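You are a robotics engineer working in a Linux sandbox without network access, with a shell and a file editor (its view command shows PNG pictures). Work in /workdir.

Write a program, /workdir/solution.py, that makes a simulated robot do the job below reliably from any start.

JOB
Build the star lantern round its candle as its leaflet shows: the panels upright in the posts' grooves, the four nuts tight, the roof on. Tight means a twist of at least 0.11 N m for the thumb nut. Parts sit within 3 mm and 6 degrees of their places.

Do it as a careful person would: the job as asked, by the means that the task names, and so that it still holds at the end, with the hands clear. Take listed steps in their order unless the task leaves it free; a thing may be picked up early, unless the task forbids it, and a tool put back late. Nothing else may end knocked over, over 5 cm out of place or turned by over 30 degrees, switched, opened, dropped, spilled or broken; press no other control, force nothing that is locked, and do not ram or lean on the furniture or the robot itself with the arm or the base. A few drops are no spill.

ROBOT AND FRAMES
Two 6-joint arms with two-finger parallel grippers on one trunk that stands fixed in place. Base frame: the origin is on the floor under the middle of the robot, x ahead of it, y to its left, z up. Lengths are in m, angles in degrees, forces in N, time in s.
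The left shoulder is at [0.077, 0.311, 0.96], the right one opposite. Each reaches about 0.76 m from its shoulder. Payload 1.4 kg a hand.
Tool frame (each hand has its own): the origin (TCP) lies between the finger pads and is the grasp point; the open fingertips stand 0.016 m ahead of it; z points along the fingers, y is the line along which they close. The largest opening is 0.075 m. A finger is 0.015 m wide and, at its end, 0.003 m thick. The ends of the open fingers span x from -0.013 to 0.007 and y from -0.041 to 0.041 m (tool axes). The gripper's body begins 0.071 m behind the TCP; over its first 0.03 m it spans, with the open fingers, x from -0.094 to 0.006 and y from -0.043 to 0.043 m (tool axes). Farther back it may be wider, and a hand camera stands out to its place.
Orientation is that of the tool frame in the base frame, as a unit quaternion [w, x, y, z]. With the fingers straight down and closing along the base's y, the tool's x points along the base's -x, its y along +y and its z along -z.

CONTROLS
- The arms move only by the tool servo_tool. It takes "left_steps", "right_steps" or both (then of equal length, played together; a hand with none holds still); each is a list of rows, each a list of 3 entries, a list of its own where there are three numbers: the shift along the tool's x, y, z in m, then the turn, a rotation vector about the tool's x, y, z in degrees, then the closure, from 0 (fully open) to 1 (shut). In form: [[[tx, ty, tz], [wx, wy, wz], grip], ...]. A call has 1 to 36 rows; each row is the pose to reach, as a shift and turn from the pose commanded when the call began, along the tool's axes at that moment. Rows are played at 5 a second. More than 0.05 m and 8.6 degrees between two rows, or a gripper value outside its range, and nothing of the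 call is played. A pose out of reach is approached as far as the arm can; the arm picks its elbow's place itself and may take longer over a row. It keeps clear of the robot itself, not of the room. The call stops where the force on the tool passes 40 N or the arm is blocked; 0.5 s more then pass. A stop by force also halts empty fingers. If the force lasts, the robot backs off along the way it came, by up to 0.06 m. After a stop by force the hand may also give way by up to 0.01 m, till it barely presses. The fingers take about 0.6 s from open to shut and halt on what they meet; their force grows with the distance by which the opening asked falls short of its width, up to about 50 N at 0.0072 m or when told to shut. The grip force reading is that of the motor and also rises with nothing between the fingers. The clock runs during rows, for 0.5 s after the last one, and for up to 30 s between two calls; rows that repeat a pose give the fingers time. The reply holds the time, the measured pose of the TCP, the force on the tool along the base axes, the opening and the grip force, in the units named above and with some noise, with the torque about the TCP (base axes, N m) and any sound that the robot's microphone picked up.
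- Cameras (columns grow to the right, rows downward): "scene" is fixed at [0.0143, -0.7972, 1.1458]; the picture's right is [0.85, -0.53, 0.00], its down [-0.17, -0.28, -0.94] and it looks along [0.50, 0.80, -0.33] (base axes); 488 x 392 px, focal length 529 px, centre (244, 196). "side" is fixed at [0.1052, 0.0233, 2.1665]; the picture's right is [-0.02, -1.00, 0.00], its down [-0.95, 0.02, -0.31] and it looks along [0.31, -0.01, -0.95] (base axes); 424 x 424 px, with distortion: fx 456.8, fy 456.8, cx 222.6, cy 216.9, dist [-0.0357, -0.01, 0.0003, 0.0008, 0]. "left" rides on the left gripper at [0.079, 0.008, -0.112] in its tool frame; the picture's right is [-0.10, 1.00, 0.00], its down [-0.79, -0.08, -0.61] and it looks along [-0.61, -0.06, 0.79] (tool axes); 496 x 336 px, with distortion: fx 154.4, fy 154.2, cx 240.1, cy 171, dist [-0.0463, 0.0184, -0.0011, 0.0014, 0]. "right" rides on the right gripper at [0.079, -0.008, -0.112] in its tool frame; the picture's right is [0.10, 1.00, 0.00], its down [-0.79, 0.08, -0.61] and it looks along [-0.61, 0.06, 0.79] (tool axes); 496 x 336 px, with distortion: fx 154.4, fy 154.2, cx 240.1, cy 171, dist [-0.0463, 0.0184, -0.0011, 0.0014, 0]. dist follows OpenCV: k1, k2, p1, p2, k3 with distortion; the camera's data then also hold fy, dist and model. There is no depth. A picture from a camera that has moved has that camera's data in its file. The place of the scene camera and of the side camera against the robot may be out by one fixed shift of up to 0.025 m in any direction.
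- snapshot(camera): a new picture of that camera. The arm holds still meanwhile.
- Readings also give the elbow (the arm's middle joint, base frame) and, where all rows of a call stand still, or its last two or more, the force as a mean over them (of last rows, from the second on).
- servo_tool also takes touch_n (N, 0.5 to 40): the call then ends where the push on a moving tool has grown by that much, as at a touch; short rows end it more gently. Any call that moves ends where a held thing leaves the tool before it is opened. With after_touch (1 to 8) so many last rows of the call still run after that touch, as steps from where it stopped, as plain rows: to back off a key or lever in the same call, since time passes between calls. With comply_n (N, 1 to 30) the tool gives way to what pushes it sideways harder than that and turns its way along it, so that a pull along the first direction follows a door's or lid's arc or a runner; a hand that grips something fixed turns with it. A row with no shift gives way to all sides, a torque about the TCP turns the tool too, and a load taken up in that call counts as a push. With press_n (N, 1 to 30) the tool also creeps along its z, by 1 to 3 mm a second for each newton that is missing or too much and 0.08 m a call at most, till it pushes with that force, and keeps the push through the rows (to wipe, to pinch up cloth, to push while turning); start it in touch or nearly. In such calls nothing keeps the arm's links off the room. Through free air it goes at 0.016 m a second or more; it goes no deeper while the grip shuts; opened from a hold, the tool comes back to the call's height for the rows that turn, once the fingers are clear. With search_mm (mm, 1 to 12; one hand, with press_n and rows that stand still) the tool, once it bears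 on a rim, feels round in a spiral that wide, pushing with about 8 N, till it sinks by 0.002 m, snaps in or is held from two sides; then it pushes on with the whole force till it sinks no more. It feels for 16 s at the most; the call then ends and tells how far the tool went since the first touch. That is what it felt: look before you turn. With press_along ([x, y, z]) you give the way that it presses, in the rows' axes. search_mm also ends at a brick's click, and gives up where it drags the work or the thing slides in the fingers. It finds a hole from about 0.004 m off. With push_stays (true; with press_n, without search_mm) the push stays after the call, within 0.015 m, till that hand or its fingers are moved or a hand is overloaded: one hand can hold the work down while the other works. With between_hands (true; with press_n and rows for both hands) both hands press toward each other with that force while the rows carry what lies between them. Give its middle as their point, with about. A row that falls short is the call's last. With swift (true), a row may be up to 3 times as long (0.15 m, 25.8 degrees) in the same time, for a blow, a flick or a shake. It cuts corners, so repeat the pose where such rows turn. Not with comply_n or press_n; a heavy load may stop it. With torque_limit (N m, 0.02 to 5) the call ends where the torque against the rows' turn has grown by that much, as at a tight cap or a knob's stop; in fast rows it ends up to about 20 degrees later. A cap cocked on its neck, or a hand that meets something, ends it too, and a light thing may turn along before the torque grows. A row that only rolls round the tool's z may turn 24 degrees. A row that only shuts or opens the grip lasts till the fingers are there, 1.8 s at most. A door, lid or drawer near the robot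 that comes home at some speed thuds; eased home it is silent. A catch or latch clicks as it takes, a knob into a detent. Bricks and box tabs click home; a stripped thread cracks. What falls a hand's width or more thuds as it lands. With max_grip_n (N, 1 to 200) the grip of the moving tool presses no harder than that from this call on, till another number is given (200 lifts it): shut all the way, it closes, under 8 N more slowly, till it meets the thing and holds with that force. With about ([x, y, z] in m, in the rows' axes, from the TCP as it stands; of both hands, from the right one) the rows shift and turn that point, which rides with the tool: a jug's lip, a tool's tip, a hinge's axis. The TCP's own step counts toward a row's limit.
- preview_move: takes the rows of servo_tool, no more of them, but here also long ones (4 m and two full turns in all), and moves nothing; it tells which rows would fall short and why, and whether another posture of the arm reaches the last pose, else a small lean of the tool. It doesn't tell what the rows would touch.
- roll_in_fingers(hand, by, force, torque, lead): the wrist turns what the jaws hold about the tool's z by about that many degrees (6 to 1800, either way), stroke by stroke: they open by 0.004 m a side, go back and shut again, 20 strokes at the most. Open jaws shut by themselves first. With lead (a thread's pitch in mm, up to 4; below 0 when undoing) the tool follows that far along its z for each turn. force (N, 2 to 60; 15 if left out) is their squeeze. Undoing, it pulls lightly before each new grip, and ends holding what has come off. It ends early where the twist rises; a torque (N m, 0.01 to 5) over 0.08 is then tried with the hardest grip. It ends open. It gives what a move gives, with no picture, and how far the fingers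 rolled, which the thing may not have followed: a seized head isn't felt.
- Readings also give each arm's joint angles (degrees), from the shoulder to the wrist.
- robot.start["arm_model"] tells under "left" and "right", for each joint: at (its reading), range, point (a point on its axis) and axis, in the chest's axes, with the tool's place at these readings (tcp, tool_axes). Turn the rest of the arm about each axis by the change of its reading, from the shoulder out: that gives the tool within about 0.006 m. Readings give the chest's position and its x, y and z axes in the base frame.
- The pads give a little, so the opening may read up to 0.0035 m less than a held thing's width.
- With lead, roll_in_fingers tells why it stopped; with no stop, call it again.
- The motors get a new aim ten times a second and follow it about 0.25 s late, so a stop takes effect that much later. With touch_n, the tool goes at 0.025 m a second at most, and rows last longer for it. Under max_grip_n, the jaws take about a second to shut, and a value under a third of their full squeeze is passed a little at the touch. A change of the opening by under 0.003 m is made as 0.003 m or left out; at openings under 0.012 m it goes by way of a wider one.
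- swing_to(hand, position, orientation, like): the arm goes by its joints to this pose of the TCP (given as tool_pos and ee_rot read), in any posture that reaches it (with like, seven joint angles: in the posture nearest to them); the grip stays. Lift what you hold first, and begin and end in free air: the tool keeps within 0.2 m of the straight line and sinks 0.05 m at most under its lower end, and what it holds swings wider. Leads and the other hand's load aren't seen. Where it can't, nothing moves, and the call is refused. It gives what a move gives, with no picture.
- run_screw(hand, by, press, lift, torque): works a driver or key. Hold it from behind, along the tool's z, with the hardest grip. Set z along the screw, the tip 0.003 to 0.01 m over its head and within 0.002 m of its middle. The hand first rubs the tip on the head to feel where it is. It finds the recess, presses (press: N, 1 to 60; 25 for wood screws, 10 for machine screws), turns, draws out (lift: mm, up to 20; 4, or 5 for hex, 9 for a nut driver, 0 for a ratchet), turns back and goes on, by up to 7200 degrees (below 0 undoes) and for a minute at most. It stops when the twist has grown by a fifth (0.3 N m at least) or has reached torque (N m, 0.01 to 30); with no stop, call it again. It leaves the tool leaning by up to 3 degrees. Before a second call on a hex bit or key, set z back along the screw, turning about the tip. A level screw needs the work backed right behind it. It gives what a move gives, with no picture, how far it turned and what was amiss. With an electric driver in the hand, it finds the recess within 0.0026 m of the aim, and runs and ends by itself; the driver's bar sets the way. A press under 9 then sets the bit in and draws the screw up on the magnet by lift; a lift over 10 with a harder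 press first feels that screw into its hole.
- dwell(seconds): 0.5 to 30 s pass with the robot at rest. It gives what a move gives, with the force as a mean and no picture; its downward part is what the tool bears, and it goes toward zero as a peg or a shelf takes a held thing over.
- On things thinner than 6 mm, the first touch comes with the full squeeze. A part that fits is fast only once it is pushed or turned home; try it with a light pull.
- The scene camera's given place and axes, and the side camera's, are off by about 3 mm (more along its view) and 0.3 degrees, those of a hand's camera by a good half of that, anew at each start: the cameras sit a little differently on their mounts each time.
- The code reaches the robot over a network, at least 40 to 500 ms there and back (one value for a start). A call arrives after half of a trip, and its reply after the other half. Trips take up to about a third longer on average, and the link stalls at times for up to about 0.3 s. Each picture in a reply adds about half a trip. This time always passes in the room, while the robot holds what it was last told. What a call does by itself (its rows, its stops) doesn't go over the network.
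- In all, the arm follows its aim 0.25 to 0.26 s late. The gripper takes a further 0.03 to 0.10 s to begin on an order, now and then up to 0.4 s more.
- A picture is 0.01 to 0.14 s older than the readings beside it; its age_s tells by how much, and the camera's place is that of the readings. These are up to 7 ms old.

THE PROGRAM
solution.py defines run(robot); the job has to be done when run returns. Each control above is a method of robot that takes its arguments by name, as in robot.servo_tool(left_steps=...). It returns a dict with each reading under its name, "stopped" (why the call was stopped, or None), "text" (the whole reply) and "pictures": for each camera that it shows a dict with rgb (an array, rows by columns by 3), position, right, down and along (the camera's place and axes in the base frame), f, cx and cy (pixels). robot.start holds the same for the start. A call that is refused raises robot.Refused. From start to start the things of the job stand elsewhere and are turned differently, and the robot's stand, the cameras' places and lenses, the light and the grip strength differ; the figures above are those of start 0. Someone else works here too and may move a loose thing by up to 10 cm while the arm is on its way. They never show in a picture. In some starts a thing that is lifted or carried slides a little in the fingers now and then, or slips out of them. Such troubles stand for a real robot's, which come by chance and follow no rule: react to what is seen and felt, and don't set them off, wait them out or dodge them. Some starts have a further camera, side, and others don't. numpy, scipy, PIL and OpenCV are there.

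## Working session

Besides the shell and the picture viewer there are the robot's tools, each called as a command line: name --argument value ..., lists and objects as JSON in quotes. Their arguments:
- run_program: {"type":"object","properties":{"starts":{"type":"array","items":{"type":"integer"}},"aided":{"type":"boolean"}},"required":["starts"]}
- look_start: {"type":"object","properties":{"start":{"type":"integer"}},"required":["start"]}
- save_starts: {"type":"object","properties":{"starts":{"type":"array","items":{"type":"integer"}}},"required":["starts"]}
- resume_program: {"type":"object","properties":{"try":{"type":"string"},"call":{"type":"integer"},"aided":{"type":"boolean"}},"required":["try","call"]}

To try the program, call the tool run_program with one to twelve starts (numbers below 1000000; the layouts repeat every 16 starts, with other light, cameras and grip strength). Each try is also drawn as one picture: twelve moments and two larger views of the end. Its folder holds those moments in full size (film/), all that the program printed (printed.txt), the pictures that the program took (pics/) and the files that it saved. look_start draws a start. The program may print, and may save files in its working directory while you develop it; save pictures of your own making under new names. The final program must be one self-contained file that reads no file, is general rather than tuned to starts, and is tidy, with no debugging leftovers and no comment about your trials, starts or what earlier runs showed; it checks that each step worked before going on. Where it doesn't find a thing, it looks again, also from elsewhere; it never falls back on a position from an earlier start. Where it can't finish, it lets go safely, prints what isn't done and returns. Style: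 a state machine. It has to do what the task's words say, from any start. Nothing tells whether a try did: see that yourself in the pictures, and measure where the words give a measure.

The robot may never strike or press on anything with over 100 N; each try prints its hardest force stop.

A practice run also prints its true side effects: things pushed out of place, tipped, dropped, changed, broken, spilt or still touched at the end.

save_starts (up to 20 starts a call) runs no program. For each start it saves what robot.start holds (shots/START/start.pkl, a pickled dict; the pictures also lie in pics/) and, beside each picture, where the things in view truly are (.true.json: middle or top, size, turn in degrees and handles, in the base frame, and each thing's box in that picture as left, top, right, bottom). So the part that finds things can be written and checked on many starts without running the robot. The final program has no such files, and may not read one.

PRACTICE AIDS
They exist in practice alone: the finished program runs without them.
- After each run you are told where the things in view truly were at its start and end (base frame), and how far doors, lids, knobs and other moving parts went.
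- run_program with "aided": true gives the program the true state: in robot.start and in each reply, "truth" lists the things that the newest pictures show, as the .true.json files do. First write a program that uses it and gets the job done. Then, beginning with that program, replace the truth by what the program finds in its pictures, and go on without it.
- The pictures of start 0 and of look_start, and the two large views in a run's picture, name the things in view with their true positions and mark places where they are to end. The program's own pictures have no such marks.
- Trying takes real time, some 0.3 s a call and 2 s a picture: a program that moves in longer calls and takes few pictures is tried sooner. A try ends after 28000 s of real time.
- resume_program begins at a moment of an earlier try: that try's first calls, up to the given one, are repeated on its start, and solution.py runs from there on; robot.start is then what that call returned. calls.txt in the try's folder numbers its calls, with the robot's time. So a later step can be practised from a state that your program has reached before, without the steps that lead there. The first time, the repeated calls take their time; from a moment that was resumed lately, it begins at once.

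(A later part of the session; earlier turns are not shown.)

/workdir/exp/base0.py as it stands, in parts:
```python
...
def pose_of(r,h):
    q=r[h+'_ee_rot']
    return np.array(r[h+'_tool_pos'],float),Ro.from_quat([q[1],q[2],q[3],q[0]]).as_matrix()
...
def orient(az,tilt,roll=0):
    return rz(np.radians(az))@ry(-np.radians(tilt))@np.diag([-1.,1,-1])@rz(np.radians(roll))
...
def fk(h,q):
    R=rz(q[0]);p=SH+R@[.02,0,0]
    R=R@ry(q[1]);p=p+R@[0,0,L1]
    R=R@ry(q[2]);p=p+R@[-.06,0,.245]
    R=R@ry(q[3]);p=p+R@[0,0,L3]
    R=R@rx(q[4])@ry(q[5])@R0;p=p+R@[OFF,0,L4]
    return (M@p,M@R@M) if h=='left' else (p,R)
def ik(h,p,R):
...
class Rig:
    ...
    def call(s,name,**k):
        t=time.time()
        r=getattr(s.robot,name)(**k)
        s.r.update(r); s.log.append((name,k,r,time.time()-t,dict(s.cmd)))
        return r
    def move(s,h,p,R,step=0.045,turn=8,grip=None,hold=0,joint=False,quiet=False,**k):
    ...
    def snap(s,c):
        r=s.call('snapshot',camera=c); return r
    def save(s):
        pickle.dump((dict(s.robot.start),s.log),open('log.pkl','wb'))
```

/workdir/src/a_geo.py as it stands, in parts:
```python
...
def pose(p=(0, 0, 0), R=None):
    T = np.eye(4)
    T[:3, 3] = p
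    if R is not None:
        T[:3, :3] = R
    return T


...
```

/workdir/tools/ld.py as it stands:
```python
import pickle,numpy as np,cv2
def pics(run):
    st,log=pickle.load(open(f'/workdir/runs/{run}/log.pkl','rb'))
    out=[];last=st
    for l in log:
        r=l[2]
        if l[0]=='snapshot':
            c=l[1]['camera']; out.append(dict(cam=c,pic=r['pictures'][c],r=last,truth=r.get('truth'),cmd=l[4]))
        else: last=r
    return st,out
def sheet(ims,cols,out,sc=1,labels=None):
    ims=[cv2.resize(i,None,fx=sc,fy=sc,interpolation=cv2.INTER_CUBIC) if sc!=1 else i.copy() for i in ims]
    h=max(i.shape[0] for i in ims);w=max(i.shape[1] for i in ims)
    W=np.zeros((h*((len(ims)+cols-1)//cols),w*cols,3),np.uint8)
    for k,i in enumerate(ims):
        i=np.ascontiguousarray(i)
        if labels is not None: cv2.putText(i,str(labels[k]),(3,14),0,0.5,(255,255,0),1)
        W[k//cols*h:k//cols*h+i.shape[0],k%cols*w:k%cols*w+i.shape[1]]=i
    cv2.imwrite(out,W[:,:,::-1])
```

```bash
cd /workdir; cat > tools/t5.py <<'E'
import pickle,numpy as np
np.set_printoptions(precision=2,suppress=True,linewidth=200,formatter={'float':lambda x:'%5.2f'%x})
data=pickle.load(open('exp/err0.pkl','rb'))
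for key in [('004_start18','right')]:
    D=[d for d in data[key] if 21<d[0]<50];q0=D[0][4]
    for a,(i,Tr,Tt,qr,qc,r,w) in zip([D[0]]+D,D):
        print(i,'dcmd',np.degrees(qc-a[4]),'dq',np.degrees(qr-a[3]),'err',np.degrees(qr-qc),r['right_contact_force'])
E
python3 tools/t5.py
```

```text
22 dcmd [ 0.00  0.00  0.00  0.00  0.00  0.00] dq [ 0.00  0.00  0.00  0.00  0.00  0.00] err [-0.06 -0.07 -0.15  0.18  0.05  0.24] [-7.0, -4.0, -2.4]
23 dcmd [-0.06  0.21 -0.32  0.11 -0.01 -0.06] dq [-0.00  0.00  0.02 -0.03  0.00  0.01] err [-0.00 -0.27  0.19  0.04  0.06  0.30] [-1.4, 0.3, 0.4]
24 dcmd [-0.06  0.21 -0.32  0.11 -0.01 -0.06] dq [-0.03  0.55 -0.74  0.13 -0.02 -0.13] err [ 0.03  0.07 -0.23  0.06  0.05  0.23] [-7.8, -5.1, -2.5]
25 dcmd [-0.12  0.41 -0.64  0.23 -0.02 -0.12] dq [-0.08  0.12 -0.29  0.19  0.01 -0.13] err [ 0.07 -0.22  0.12  0.03  0.09  0.22] [-2.6, -1.1, -1.7]
26 dcmd [-0.12  0.42 -0.65  0.23 -0.02 -0.12] dq [-0.13  0.35 -0.60  0.16 -0.01 -0.19] err [ 0.06 -0.29  0.17 -0.05  0.09  0.15] [-2.3, -1.1, -0.7]
27 dcmd [-0.12  0.42 -0.66  0.24 -0.02 -0.12] dq [ 0.02  0.24 -0.46  0.22  0.00  0.02] err [ 0.20 -0.48  0.37 -0.06  0.12  0.29] [-2.8, -1.2, -0.3]
28 dcmd [ 0.12 -0.42  0.66 -0.24  0.02  0.12] dq [ 0.06 -0.03  0.01 -0.01 -0.00  0.01] err [ 0.14 -0.08 -0.28  0.17  0.10  0.18] [-0.4, -0.3, 0.2]
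29 dcmd [ 0.12 -0.42  0.65 -0.23  0.02  0.12] dq [ 0.08 -0.04  0.85 -0.28  0.02 -0.03] err [ 0.10  0.30 -0.08  0.13  0.09  0.04] [4.9, 2.4, -0.1]
30 dcmd [ 0.12 -0.41  0.64 -0.23  0.02  0.12] dq [ 0.10 -0.34  0.44 -0.04 -0.00  0.05] err [ 0.08  0.37 -0.28  0.31  0.07 -0.03] [2.8, 0.9, 0.7]
31 dcmd [ 0.12 -0.41  0.64 -0.22  0.02  0.12] dq [ 0.08 -0.30  0.40 -0.08 -0.01  0.06] err [ 0.03  0.48 -0.52  0.46  0.04 -0.10] [2.5, 0.4, 1.3]
32 dcmd [ 0.12 -0.41  0.63 -0.22  0.02  0.12] dq [ 0.12 -0.29  0.68 -0.29  0.03  0.10] err [ 0.03  0.60 -0.47  0.39  0.04 -0.12] [3.1, 0.4, -0.1]
33 dcmd [ 0.25  0.21 -0.32  0.11  0.04  0.24] dq [ 0.22 -0.01  0.00 -0.01 -0.00  0.19] err [ 0.01  0.39 -0.15  0.27 -0.01 -0.17] [0.1, -0.8, -1.8]
34 dcmd [ 0.25  0.21 -0.32  0.11  0.04  0.24] dq [ 0.23 -0.01 -0.02  0.01  0.01  0.26] err [-0.01  0.17  0.16  0.17 -0.04 -0.16] [0.3, 0.1, -0.8]
35 dcmd [ 0.24  0.21 -0.33  0.12  0.04  0.24] dq [ 0.12  0.05 -0.47  0.03 -0.01  0.13] err [-0.13  0.01  0.02  0.09 -0.09 -0.27] [-6.4, -3.7, -1.6]
36 dcmd [-0.24 -0.21  0.33 -0.12 -0.04 -0.24] dq [-0.09 -0.02  0.02 -0.01 -0.00 -0.02] err [ 0.02  0.21 -0.29  0.19 -0.05 -0.04] [-0.9, -0.2, -0.1]
37 dcmd [-0.25 -0.21  0.32 -0.11 -0.04 -0.24] dq [-0.16 -0.08  0.28 -0.05 -0.02 -0.08] err [ 0.10  0.33 -0.33  0.26 -0.03  0.11] [3.3, 1.0, -0.3]
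38 dcmd [-0.25 -0.21  0.32 -0.11 -0.04 -0.24] dq [-0.16 -0.18  0.39 -0.10  0.02 -0.16] err [ 0.19  0.36 -0.25  0.27  0.03  0.19] [-3.0, -0.1, -0.8]
39 dcmd [-0.25 -0.20  0.31 -0.11 -0.04 -0.24] dq [-0.19 -0.24  0.23 -0.04 -0.00 -0.18] err [ 0.25  0.33 -0.34  0.34  0.07  0.26] [2.0, 1.3, 0.1]
40 dcmd [ 0.00 -0.08 -0.34  0.42  0.00  0.00] dq [-0.07  0.10 -0.18  0.18 -0.01 -0.07] err [ 0.18  0.50 -0.17  0.10  0.06  0.18] [-0.4, 0.9, -0.4]
41 dcmd [ 0.00 -0.08 -0.34  0.42  0.00  0.00] dq [-0.08 -0.14 -0.03  0.24  0.00 -0.08] err [ 0.10  0.43  0.15 -0.07  0.06  0.10] [-0.7, 0.6, -1.3]
42 dcmd [ 0.00 -0.07 -0.35  0.42  0.00  0.00] dq [-0.01 -0.03 -0.43  0.30 -0.01 -0.02] err [ 0.09  0.47  0.07 -0.20  0.05  0.08] [6.7, 3.2, -0.1]
43 dcmd [ 0.00 -0.07 -0.35  0.42  0.00  0.00] dq [-0.01 -0.07 -0.10  0.39  0.01 -0.02] err [ 0.08  0.47  0.32 -0.23  0.06  0.06] [0.2, 0.3, -1.6]
44 dcmd [ 0.00  0.07  0.35 -0.42  0.00  0.00] dq [ 0.02  0.01 -0.00 -0.10  0.00  0.00] err [ 0.10  0.41 -0.04  0.09  0.06  0.06] [0.7, 0.9, -0.6]
45 dcmd [ 0.00  0.07  0.35 -0.42  0.00  0.00] dq [-0.04 -0.00  0.04 -0.12  0.00 -0.04] err [ 0.06  0.33 -0.34  0.39  0.06  0.03] [0.2, 0.8, 0.5]
46 dcmd [ 0.00  0.08  0.34 -0.42  0.00  0.00] dq [-0.03 -0.05  0.31 -0.49 -0.01 -0.03] err [ 0.02  0.20 -0.38  0.32  0.05 -0.01] [1.4, 0.6, 1.2]
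47 dcmd [ 0.00  0.08  0.34 -0.42  0.00  0.00] dq [ 0.02  0.03  0.31 -0.20  0.02  0.02] err [ 0.04  0.15 -0.41  0.53  0.07  0.02] [2.0, 1.5, -0.8]
48 dcmd [ 0.00  0.08  0.34 -0.42  0.00  0.00] dq [ 0.08  0.13  0.16 -0.43  0.00  0.01] err [ 0.12  0.20 -0.59  0.52  0.07  0.03] [4.9, 2.4, 1.4]
49 dcmd [ 0.00  0.00  0.00  0.00  0.00  0.00] dq [-0.05 -0.04  0.03 -0.00 -0.00 -0.01] err [ 0.08  0.16 -0.56  0.52  0.07  0.02] [-0.2, 0.0, 0.0]
```

```bash
cd /workdir; cat > exp/e3.py <<'E'
def run(robot):
    g=Rig(robot)
    out=open('out.txt','w')
    import builtins
    global print
    def print(*a): builtins.print(*a,file=out,flush=True)
    def quat(R): q=Ro.from_matrix(R).as_quat(); return [q[3],q[0],q[1],q[2]]
    def rep(tag,h='right'):
        pm,Rm=pose_of(g.r,h); p,R=g.cmd[h]
        print(tag,'t',g.r['t'],'err',((pm-p)*1e3).round(1),'dq',np.degrees(ik(h,pm,Rm)-ik(h,p,R)).round(2),g.r[h+'_contact_force'],g.r['stopped'])
    try:
        h='right'; p=np.array([.42,-.15,.9]);R=orient(22,10)
        r=g.call('swing_to',hand=h,position=p.tolist(),orientation=quat(R)); g.cmd[h]=(p,R); print(r['text']); rep('swing')
        for k in range(3): g.call('dwell',seconds=.5); rep('dwell')
        for hold in (0,4):
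          for d in [(3,0,0),(1,0,0),(1,0,0),(1,0,0),(-3,0,0),(-1,0,0),(-1,0,0),(-1,0,0)]:
            p=p+np.array(d)*1e-3; g.move(h,p,R,hold=hold,quiet=True); rep('step%d %s'%(hold,d))
            if hold==0: g.call('dwell',seconds=.5); rep('      dwell')
        r=g.call('swing_to',hand=h,position=p.tolist(),orientation=quat(R)); rep('swing0')
        rng=np.random.default_rng(0)
        def rows(qs):
            p0,Ra=g.cmd[h];o=[]
            for q in qs:
                pi,Ri=fk(h,q);o.append([(Ra.T@(pi-p0)).tolist(),Ro.from_matrix(Ra.T@Ri).as_rotvec(degrees=True).tolist(),g.grip[h]])
            g.cmd[h]=(pi,Ri); g.call('servo_tool',right_steps=o)
        for k in range(6):
            p=p+rng.normal(size=3)*.002;q=ik(h,p,R);a=np.radians([.3,.6,.6,.5,.3,.4])*np.array([1,1,-1,1,1,1])
            rows([q+a*s for s in(1.3,-1.1,.9,-.75,.6,-.45,.3,-.15,0)]); rep('dither')
        for k in range(6):
            p=p+rng.normal(size=3)*.002;q=ik(h,p,R);a=np.radians([.3,.6,.6,.5,.3,.4])*np.array([1,1,-1,1,1,1])
            rows([q+a*s for s in(-2,-2,-1.5,-1,-.5,0,0.3,.6,.6)]); g.cmd[h+'0']=g.cmd[h]; c=g.cmd[h]; g.cmd[h]=(p,R); rep('oneway'); g.cmd[h]=c
        # slow straight descent
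        p=np.array([.40,-.12,.80]);R=orient(28,10)
        g.move(h,p,R,grip=1,quiet=True); rep('above')
        for z in (.775,.770,.767,.765,.763,.761,.759,.757,.755,.752,.749,.755,.761,.767,.775):
            g.move(h,[.40,-.12,z],R,hold=3,quiet=True); rep('z%.3f'%z)
        r=g.move(h,[.40,-.12,.750],R,step=.003,touch_n=4,quiet=True); print(r['text'][-700:]); print(pose_of(r,h)[0]); g.call('dwell',seconds=.5); rep('dwell')
        g.move(h,g.cmd[h][0]+[0,0,.03],R,quiet=True); rep('up')
        # pictures of the gripper
        g.move(h,[.36,-.05,.93],orient(40,0),grip=0,joint=True,quiet=True)
        g.move('left',[.33,.11,.93],orient(-75,35),joint=True)
        for gr in (0,1):
          for az in ((-60,-30,0,30,60,90,120,150) if gr==0 else (135,90,45,0,-45)):
            Rr=orient(az,0); g.move(h,np.array([.38,-.07,.93])+Rr@[.044,0,0],Rr,grip=gr,joint=True,hold=2); g.snap('left'); g.snap('scene')
        g.snap('right')
        for gr in (.9,.7,.5,.25):
            g.move(h,*g.cmd[h],grip=gr,hold=2); g.snap('right')
    finally:
        g.save()
E
cat exp/base0.py exp/e3.py > solution.py
```

```text
(no output)
```

run_program --starts '[18]'

```text
start 18: the program ran to its end; ended at 152 s after 110 calls; force stops 0; side effects: none; picture: runs/005_start18/film.png
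truly, at the start (base frame, m): lantern base middle [0.505, 0.02, 0.807], turned -90.0 degrees; candle cup middle [0.326, 0.25, 0.757], turned -21.0 degrees; battery candle middle [0.615, 0.444, 0.756], turned 9.0 degrees; grooved post middle [0.465, 0.21, 0.791], turned -90.0 degrees; star panel middle [0.464, 0.32, 0.793], turned -90.0 degrees; grooved post middle [0.465, 0.15, 0.791], turned 0.0 degrees; star panel middle [0.506, 0.32, 0.793], turned -90.0 degrees; grooved post middle [0.54, 0.21, 0.791], turned -90.0 degrees; star panel middle [0.548, 0.32, 0.793], turned -90.0 degrees; grooved post middle [0.54, 0.15, 0.791], turned -180.0 degrees; star panel middle [0.59, 0.32, 0.793], turned -90.0 degrees; top frame middle [0.555, -0.27, 0.762], turned -90.0 degrees; lantern roof middle [0.424, -0.239, 0.771], turned 10.0 degrees; thumb nut middle [0.325, 0.122, 0.757], turned -109.0 degrees; thumb nut middle [0.438, -0.31, 0.757], turned 167.0 degrees; thumb nut middle [0.46, -0.075, 0.757], turned 167.0 degrees
truly, at the end (base frame, m): lantern base middle [0.505, 0.02, 0.807], turned -90.0 degrees; candle cup middle [0.326, 0.25, 0.757], turned -20.0 degrees; battery candle middle [0.615, 0.444, 0.756], turned 9.0 degrees; grooved post middle [0.465, 0.21, 0.791], turned -90.0 degrees; star panel middle [0.464, 0.32, 0.793], turned -90.0 degrees; grooved post middle [0.465, 0.15, 0.791], turned 0.0 degrees; star panel middle [0.506, 0.32, 0.793], turned -90.0 degrees; grooved post middle [0.54, 0.21, 0.791], turned -90.0 degrees; star panel middle [0.548, 0.32, 0.793], turned -90.0 degrees; grooved post middle [0.54, 0.15, 0.791], turned -180.0 degrees; star panel middle [0.59, 0.32, 0.793], turned -90.0 degrees; top frame middle [0.555, -0.27, 0.762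], turned -90.0 degrees; lantern roof middle [0.424, -0.239, 0.771], turned 10.0 degrees; thumb nut middle [0.325, 0.122, 0.757], turned -109.0 degrees; thumb nut middle [0.438, -0.31, 0.757], turned 167.0 degrees; thumb nut middle [0.46, -0.075, 0.757], turned 167.0 degrees
```

```bash
cd /workdir; cat runs/005_start18/out.txt | grep -v -e ^left_ -e ^chest -e ^right_ | cut -c1-170
```

```text
t: 1.1
swing t 1.1 err [-0.4  1.4  3. ] dq [ 0.1  -0.41 -0.09  0.16 -0.17  0.35] [-3.9, -1.0, 0.6] None
dwell t 2.3 err [-0.1  0.3  2.8] dq [-0.02 -0.3  -0.2   0.3  -0.1   0.22] [-1.2, -0.3, 0.7] None
dwell t 3.5 err [-0.1  0.3  2.7] dq [-0.02 -0.3  -0.18  0.28 -0.1   0.22] [-1.0, -0.4, 0.1] None
dwell t 4.7 err [-0.1  0.3  2.7] dq [-0.02 -0.3  -0.18  0.28 -0.1   0.22] [-0.4, 0.1, 1.1] None
step0 (3, 0, 0) t 5.7 err [-1.6  0.5  0.7] dq [ 0.11 -0.27  0.25  0.08 -0.01  0.35] [-5.2, -1.8, -1.9] None
      dwell t 6.9 err [-1.6  0.5  0.7] dq [ 0.11 -0.27  0.25  0.08 -0.01  0.35] [-1.9, -1.1, -0.8] None
step0 (1, 0, 0) t 7.8 err [-1.7  0.7  0.5] dq [ 0.14 -0.27  0.29  0.03 -0.01  0.38] [-8.2, -2.7, -1.7] None
      dwell t 9.1 err [-1.5  1.   0.9] dq [ 0.14 -0.34  0.31 -0.05 -0.11  0.28] [-2.1, -1.0, -0.1] None
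step0 (1, 0, 0) t 10.0 err [-1.1  0.6  0.6] dq [ 0.11 -0.26  0.26 -0.06  0.01  0.34] [-2.4, -0.9, -1.3] None
      dwell t 11.2 err [-1.1  0.6  0.6] dq [ 0.11 -0.26  0.26 -0.06  0.01  0.34] [-2.2, -0.6, -0.4] None
step0 (1, 0, 0) t 12.2 err [-0.3  1.3  0.4] dq [ 0.16 -0.13  0.11 -0.15  0.04  0.4 ] [-3.9, -1.7, -1.3] None
      dwell t 13.4 err [-0.3  1.4  0.5] dq [ 0.18 -0.13  0.08 -0.12  0.04  0.41] [-2.6, -1.1, -0.1] None
step0 (-3, 0, 0) t 14.3 err [ 0.1  1.8 -1.4] dq [ 0.25  0.31 -0.14 -0.09  0.1   0.25] [8.2, 2.0, 0.0] None
      dwell t 15.5 err [ 0.5  1.  -1.8] dq [ 0.11  0.45 -0.26 -0.    0.06  0.23] [2.2, 1.8, 0.4] None
step0 (-1, 0, 0) t 16.5 err [ 1.5  1.  -1.8] dq [ 0.05  0.65 -0.57  0.1   0.06  0.17] [2.6, 1.4, 0.6] None
      dwell t 17.7 err [ 1.5  1.  -1.8] dq [ 0.05  0.65 -0.57  0.1   0.06  0.17] [1.5, 1.1, 0.0] None
step0 (-1, 0, 0) t 18.6 err [ 0.6  0.6 -2.2] dq [ 0.03  0.66 -0.49  0.24  0.01  0.16] [1.5, 1.1, 0.5] None
      dwell t 19.9 err [ 0.6  0.6 -2.3] dq [ 0.03  0.67 -0.47  0.22  0.01  0.16] [1.7, 0.4, 0.6] None
step0 (-1, 0, 0) t 20.8 err [ 0.1 -0.7 -1.7] dq [-0.11  0.43 -0.24  0.23 -0.02  0.02] [2.0, 0.6, 1.4] None
      dwell t 22.0 err [ 0.1 -0.7 -1.7] dq [-0.11  0.43 -0.24  0.23 -0.02  0.02] [3.1, 0.8, 0.3] None
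step4 (3, 0, 0) t 23.8 err [-0.9  0.1  0.8] dq [ 0.08 -0.25  0.19  0.02  0.11  0.31] [-3.3, 0.2, -0.7] None
step4 (1, 0, 0) t 25.5 err [-0.2  0.6  0.2] dq [ 0.06 -0.06  0.04 -0.04 -0.    0.3 ] [-2.5, -0.1, -0.4] None
step4 (1, 0, 0) t 27.2 err [-1.1  0.6  0.2] dq [ 0.11 -0.24  0.32 -0.14  0.01  0.34] [-3.0, -0.4, -1.6] None
step4 (1, 0, 0) t 29.0 err [-0.3  1.2  0.2] dq [ 0.14 -0.03 -0.01 -0.03  0.01  0.38] [-1.8, 0.1, -0.9] None
step4 (-3, 0, 0) t 30.7 err [ 0.3  0.9 -1.8] dq [ 0.1   0.5  -0.34  0.14  0.04  0.22] [2.5, 1.8, -0.4] None
step4 (-1, 0, 0) t 32.4 err [-0.4  0.2 -1.6] dq [ 0.04  0.29 -0.06  0.07  0.03  0.17] [1.5, 0.7, 0.3] None
step4 (-1, 0, 0) t 34.2 err [ 0.6  0.2 -1.6] dq [-0.01  0.5  -0.38  0.18  0.02  0.11] [1.4, 1.0, 1.0] None
step4 (-1, 0, 0) t 35.9 err [-0.5 -0.2 -2. ] dq [-0.02  0.47 -0.23  0.29 -0.03  0.1 ] [2.8, 1.6, 0.3] None
swing0 t 36.8 err [-0.5 -0.2 -2. ] dq [-0.02  0.47 -0.23  0.29 -0.03  0.1 ] [1.4, 1.0, 1.0] None
dither t 39.4 err [-0.2 -0.4 -0.7] dq [-0.08  0.12 -0.02  0.07 -0.09 -0.06] [-1.6, 0.0, -1.1] None
dither t 41.9 err [-0.2  0.2 -1.4] dq [ 0.02  0.1   0.18 -0.22 -0.05  0.03] [0.3, 0.1, 0.0] None
dither t 44.5 err [ 0.4 -0.2  0.8] dq [-0.02  0.01 -0.2   0.15  0.09  0.1 ] [-0.6, -0.3, 0.3] None
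dither t 47.0 err [-0.2 -0.6 -0.8] dq [-0.1  -0.02  0.21 -0.14 -0.06  0.03] [-0.6, 0.1, -0.8] None
dither t 49.5 err [ 0.6 -0.6 -0.7] dq [-0.13  0.16 -0.08 -0.03 -0.08 -0.11] [1.2, 1.0, 0.0] None
dither t 52.1 err [-0.   0.1 -0.3] dq [-0.02  0.06 -0.04  0.02 -0.04  0.22] [-0.9, -0.1, -0.7] None
oneway t 54.6 err [0.5 0.1 0.9] dq [-0.14  0.07 -0.31  0.25 -0.29  0.01] [-1.6, -0.7, -0.1] None
oneway t 57.1 err [ 0.1 -0.1  1.4] dq [ 0.04 -0.2  -0.03  0.08  0.09 -0.21] [-1.8, -1.1, -0.7] None
oneway t 59.7 err [-0.1 -0.  -0. ] dq [-0.05 -0.09  0.14 -0.13 -0.16 -0.14] [-1.2, -1.0, -0.5] None
oneway t 62.2 err [ 0.2 -0.6  1.7] dq [-0.2  -0.3   0.05  0.04 -0.26 -0.05] [-2.1, -1.0, 0.2] None
oneway t 64.8 err [ 0.2 -0.3 -0.1] dq [-0.01 -0.12  0.21 -0.24  0.1  -0.  ] [-1.4, -0.8, -0.2] None
oneway t 67.3 err [0.1 0.1 0.8] dq [-0.06 -0.09 -0.05  0.05 -0.14  0.07] [1.0, -0.4, 0.5] None
above t 68.6 err [ 1.7 -1.6  3.2] dq [-0.43 -0.48 -0.04  0.2  -0.16  0.29] [0.6, 0.8, 2.1] None
z0.775 t 70.2 err [ 0.8 -0.3  2. ] dq [-0.18 -0.12 -0.34  0.5  -0.11  0.32] [-0.5, -1.0, 0.8] None
z0.770 t 71.7 err [0.9 0.1 2.7] dq [-0.13 -0.17 -0.45  0.67 -0.1   0.36] [-0.5, -0.6, 0.7] None
z0.767 t 73.2 err [0.5 0.  2.8] dq [-0.13 -0.18 -0.47  0.8  -0.13  0.37] [-0.8, -0.6, 0.1] None
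z0.765 t 74.8 err [1.5 0.6 2.9] dq [-0.13 -0.18 -0.49  0.57 -0.19  0.23] [-0.1, 0.0, 0.3] None
z0.763 t 76.3 err [2.  0.9 3.1] dq [-0.12 -0.2  -0.53  0.51 -0.16  0.24] [0.2, -0.9, 1.3] None
z0.761 t 78.0 err [2.1 1.  4.6] dq [-0.11 -0.38 -0.63  0.79 -0.16  0.25] [-0.6, 0.1, 1.5] None
z0.759 t 79.5 err [2.3 0.6 6.1] dq [-0.15 -0.48 -0.88  1.29 -0.07  0.34] [-0.9, -2.4, 2.9] None
z0.757 t 81.0 err [2.2 0.8 8.1] dq [-0.11 -0.75 -0.95  1.62 -0.08  0.24] [-1.1, -0.9, 4.7] None
z0.755 t 82.6 err [ 2.2  0.8 10.1] dq [-0.1  -1.11 -0.87  1.79 -0.05  0.25] [0.6, -0.7, 4.4] None
z0.752 t 84.1 err [ 2.3  0.6 12.9] dq [-0.14 -1.51 -0.95  2.27 -0.05  0.32] [-0.3, -0.2, 7.2] None
z0.749 t 85.7 err [ 2.3  0.6 15.7] dq [-0.15 -1.81 -1.2   2.94 -0.07  0.34] [-2.3, -1.5, 8.5] None
z0.755 t 87.2 err [ 2.4  0.4 10. ] dq [-0.17 -1.1  -0.86  1.77 -0.05  0.29] [-1.2, -0.3, 4.7] None
z0.761 t 88.7 err [2.5 0.3 4.3] dq [-0.19 -0.31 -0.66  0.79 -0.06  0.27] [-0.3, 0.2, 2.9] None
z0.767 t 90.3 err [ 2.4 -0.1 -1.5] dq [-0.25  0.5  -0.5  -0.08 -0.09  0.25] [0.9, 0.4, -0.3] None
z0.775 t 91.8 err [ 0.4 -1.4 -4.5] dq [-0.25  0.74 -0.07 -0.39 -0.08 -0.01] [0.9, 0.8, -2.4] None
, 101.8, 72.9, 90.6, -39.3]
right joints allow a turn about the tool's z of: [120.0, -120.0]
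stopped in row 5 (right hand): the force on the tool changed by as much as was asked; the commanded pose now lies on the row's line, as far along as the tool got
[ 0.3994 -0.1212  0.7658]
dwell t 94.8 err [ 0.1 -0.2  0.1] dq [-0.03 -0.01 -0.    0.02 -0.01 -0.03] [2.4, 1.4, -1.0] None
up t 95.8 err [ 0.3 -1.4  0.3] dq [-0.22  0.03 -0.14  0.28 -0.06 -0.09] [1.0, -0.6, -1.1] None
left to [0.33 0.11 0.93] err mm [-0.8  3.  -1.2] dq [-0.31 -0.03  0.13  0.42  0.21 -0.12] None [2.2, -1.3, 1.5] 0.075 []
right to [ 0.358  -0.0319  0.93  ] err mm [-2.1  1.2 -0.1] dq [ 0.29  0.25 -0.3   0.35  0.   -0.51] None [1.6, 1.2, 0.0] 0.0743 []
right to [ 0.3419 -0.048   0.93  ] err mm [-0.4  0.6  1.3] dq [ 0.09 -0.05 -0.1   0.05  0.   -0.01] None [0.6, 1.2, 0.7] 0.0743 []
right to [ 0.336 -0.07   0.93 ] err mm [-0.2  0.9  2.6] dq [ 0.09 -0.05 -0.5   0.45  0.   -0.01] None [-1.4, -1.3, -1.3] 0.0743 []
right to [ 0.3419 -0.092   0.93  ] err mm [0.1 1.1 2.5] dq [ 0.09 -0.05 -0.6   0.45  0.    0.19] None [-0.4, 0.5, 0.4] 0.0743 []
right to [ 0.358  -0.1081  0.93  ] err mm [-0.5  1.8  2.2] dq [ 0.29 -0.05 -0.5   0.35  0.1   0.49] None [0.2, 0.9, -0.6] 0.0743 []
right to [ 0.38  -0.114  0.93 ] err mm [-0.1  1.8  2.4] dq [ 0.29 -0.05 -0.5   0.25  0.1   0.19] None [-0.5, 0.7, -1.1] 0.0743 []
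right to [ 0.402  -0.1081  0.93  ] err mm [-0.5  1.3  1.8] dq [ 0.19 -0.05 -0.3   0.25  0.1   0.39] None [1.0, 0.6, 0.6] 0.0743 []
right to [ 0.4181 -0.092   0.93  ] err mm [0.1 1.2 1.6] dq [ 0.19 -0.05 -0.3   0.15  0.1  -0.01] None [0.0, 0.9, 0.9] 0.0743 []
right to [ 0.4111 -0.1011  0.93  ] err mm [-0.1  1.2  2. ] dq [ 0.19 -0.05 -0.4   0.35  0.1  -0.21] None [-1.4, -1.2, -0.8] 0.0 []
right to [ 0.38  -0.114  0.93 ] err mm [0.8 0.7 1.7] dq [ 0.09  0.05 -0.5   0.35  0.1  -0.51] None [-1.7, 0.2, -1.1] 0.0 []
right to [ 0.3489 -0.1011  0.93  ] err mm [-0.1  0.9  1.6] dq [ 0.19  0.05 -0.5   0.35  0.1  -0.31] None [1.1, -0.3, -1.4] 0.0 []
right to [ 0.336 -0.07   0.93 ] err mm [0.5 0.9 1.6] dq [ 0.09  0.15 -0.5   0.35  0.   -0.41] None [-0.1, -0.6, -0.1] 0.0 []
right to [ 0.3489 -0.0389  0.93  ] err mm [0.5 1.8 1.9] dq [ 0.09  0.15 -0.6   0.25 -0.1  -0.41] None [-1.3, -0.4, -0.8] 0.0 []
right to [ 0.3489 -0.0389  0.93  ] err mm [0.8 1.7 1.9] dq [ 0.09  0.15 -0.6   0.25 -0.1  -0.21] None [0.1, 0.8, -0.5] 0.008 []
right to [ 0.3489 -0.0389  0.93  ] err mm [0.7 1.9 1.9] dq [ 0.09  0.15 -0.6   0.25 -0.1  -0.21] None [-0.9, 0.1, 0.6] 0.0219 []
right to [ 0.3489 -0.0389  0.93  ] err mm [0.6 1.9 1.9] dq [ 0.19  0.15 -0.6   0.25 -0.1  -0.21] None [0.3, -0.1, 0.0] 0.0371 []
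right to [ 0.3489 -0.0389  0.93  ] err mm [0.8 1.7 1.9] dq [ 0.09  0.15 -0.6   0.25 -0.1  -0.21] None [0.1, -0.5, 0.1] 0.0559 []
```

```bash
cd /workdir
python3 -c "
import sys;sys.path.insert(0,'tools')
from ld import *
st,P=pics('005_start18')
L=[p for p in P if p['cam']=='left'];Sx=[p for p in P if p['cam']=='scene'];R=[p for p in P if p['cam']=='right']
sheet([L[i]['pic']['rgb'] for i in (0,2,4,5,7,8,10,12)]+[R[i]['pic']['rgb'] for i in (0,1,2,3)]+[Sx[i]['pic']['rgb'][:336] for i in (0,3,5,7)],4,'view/a.png')
"
```

```text
(no output)
```

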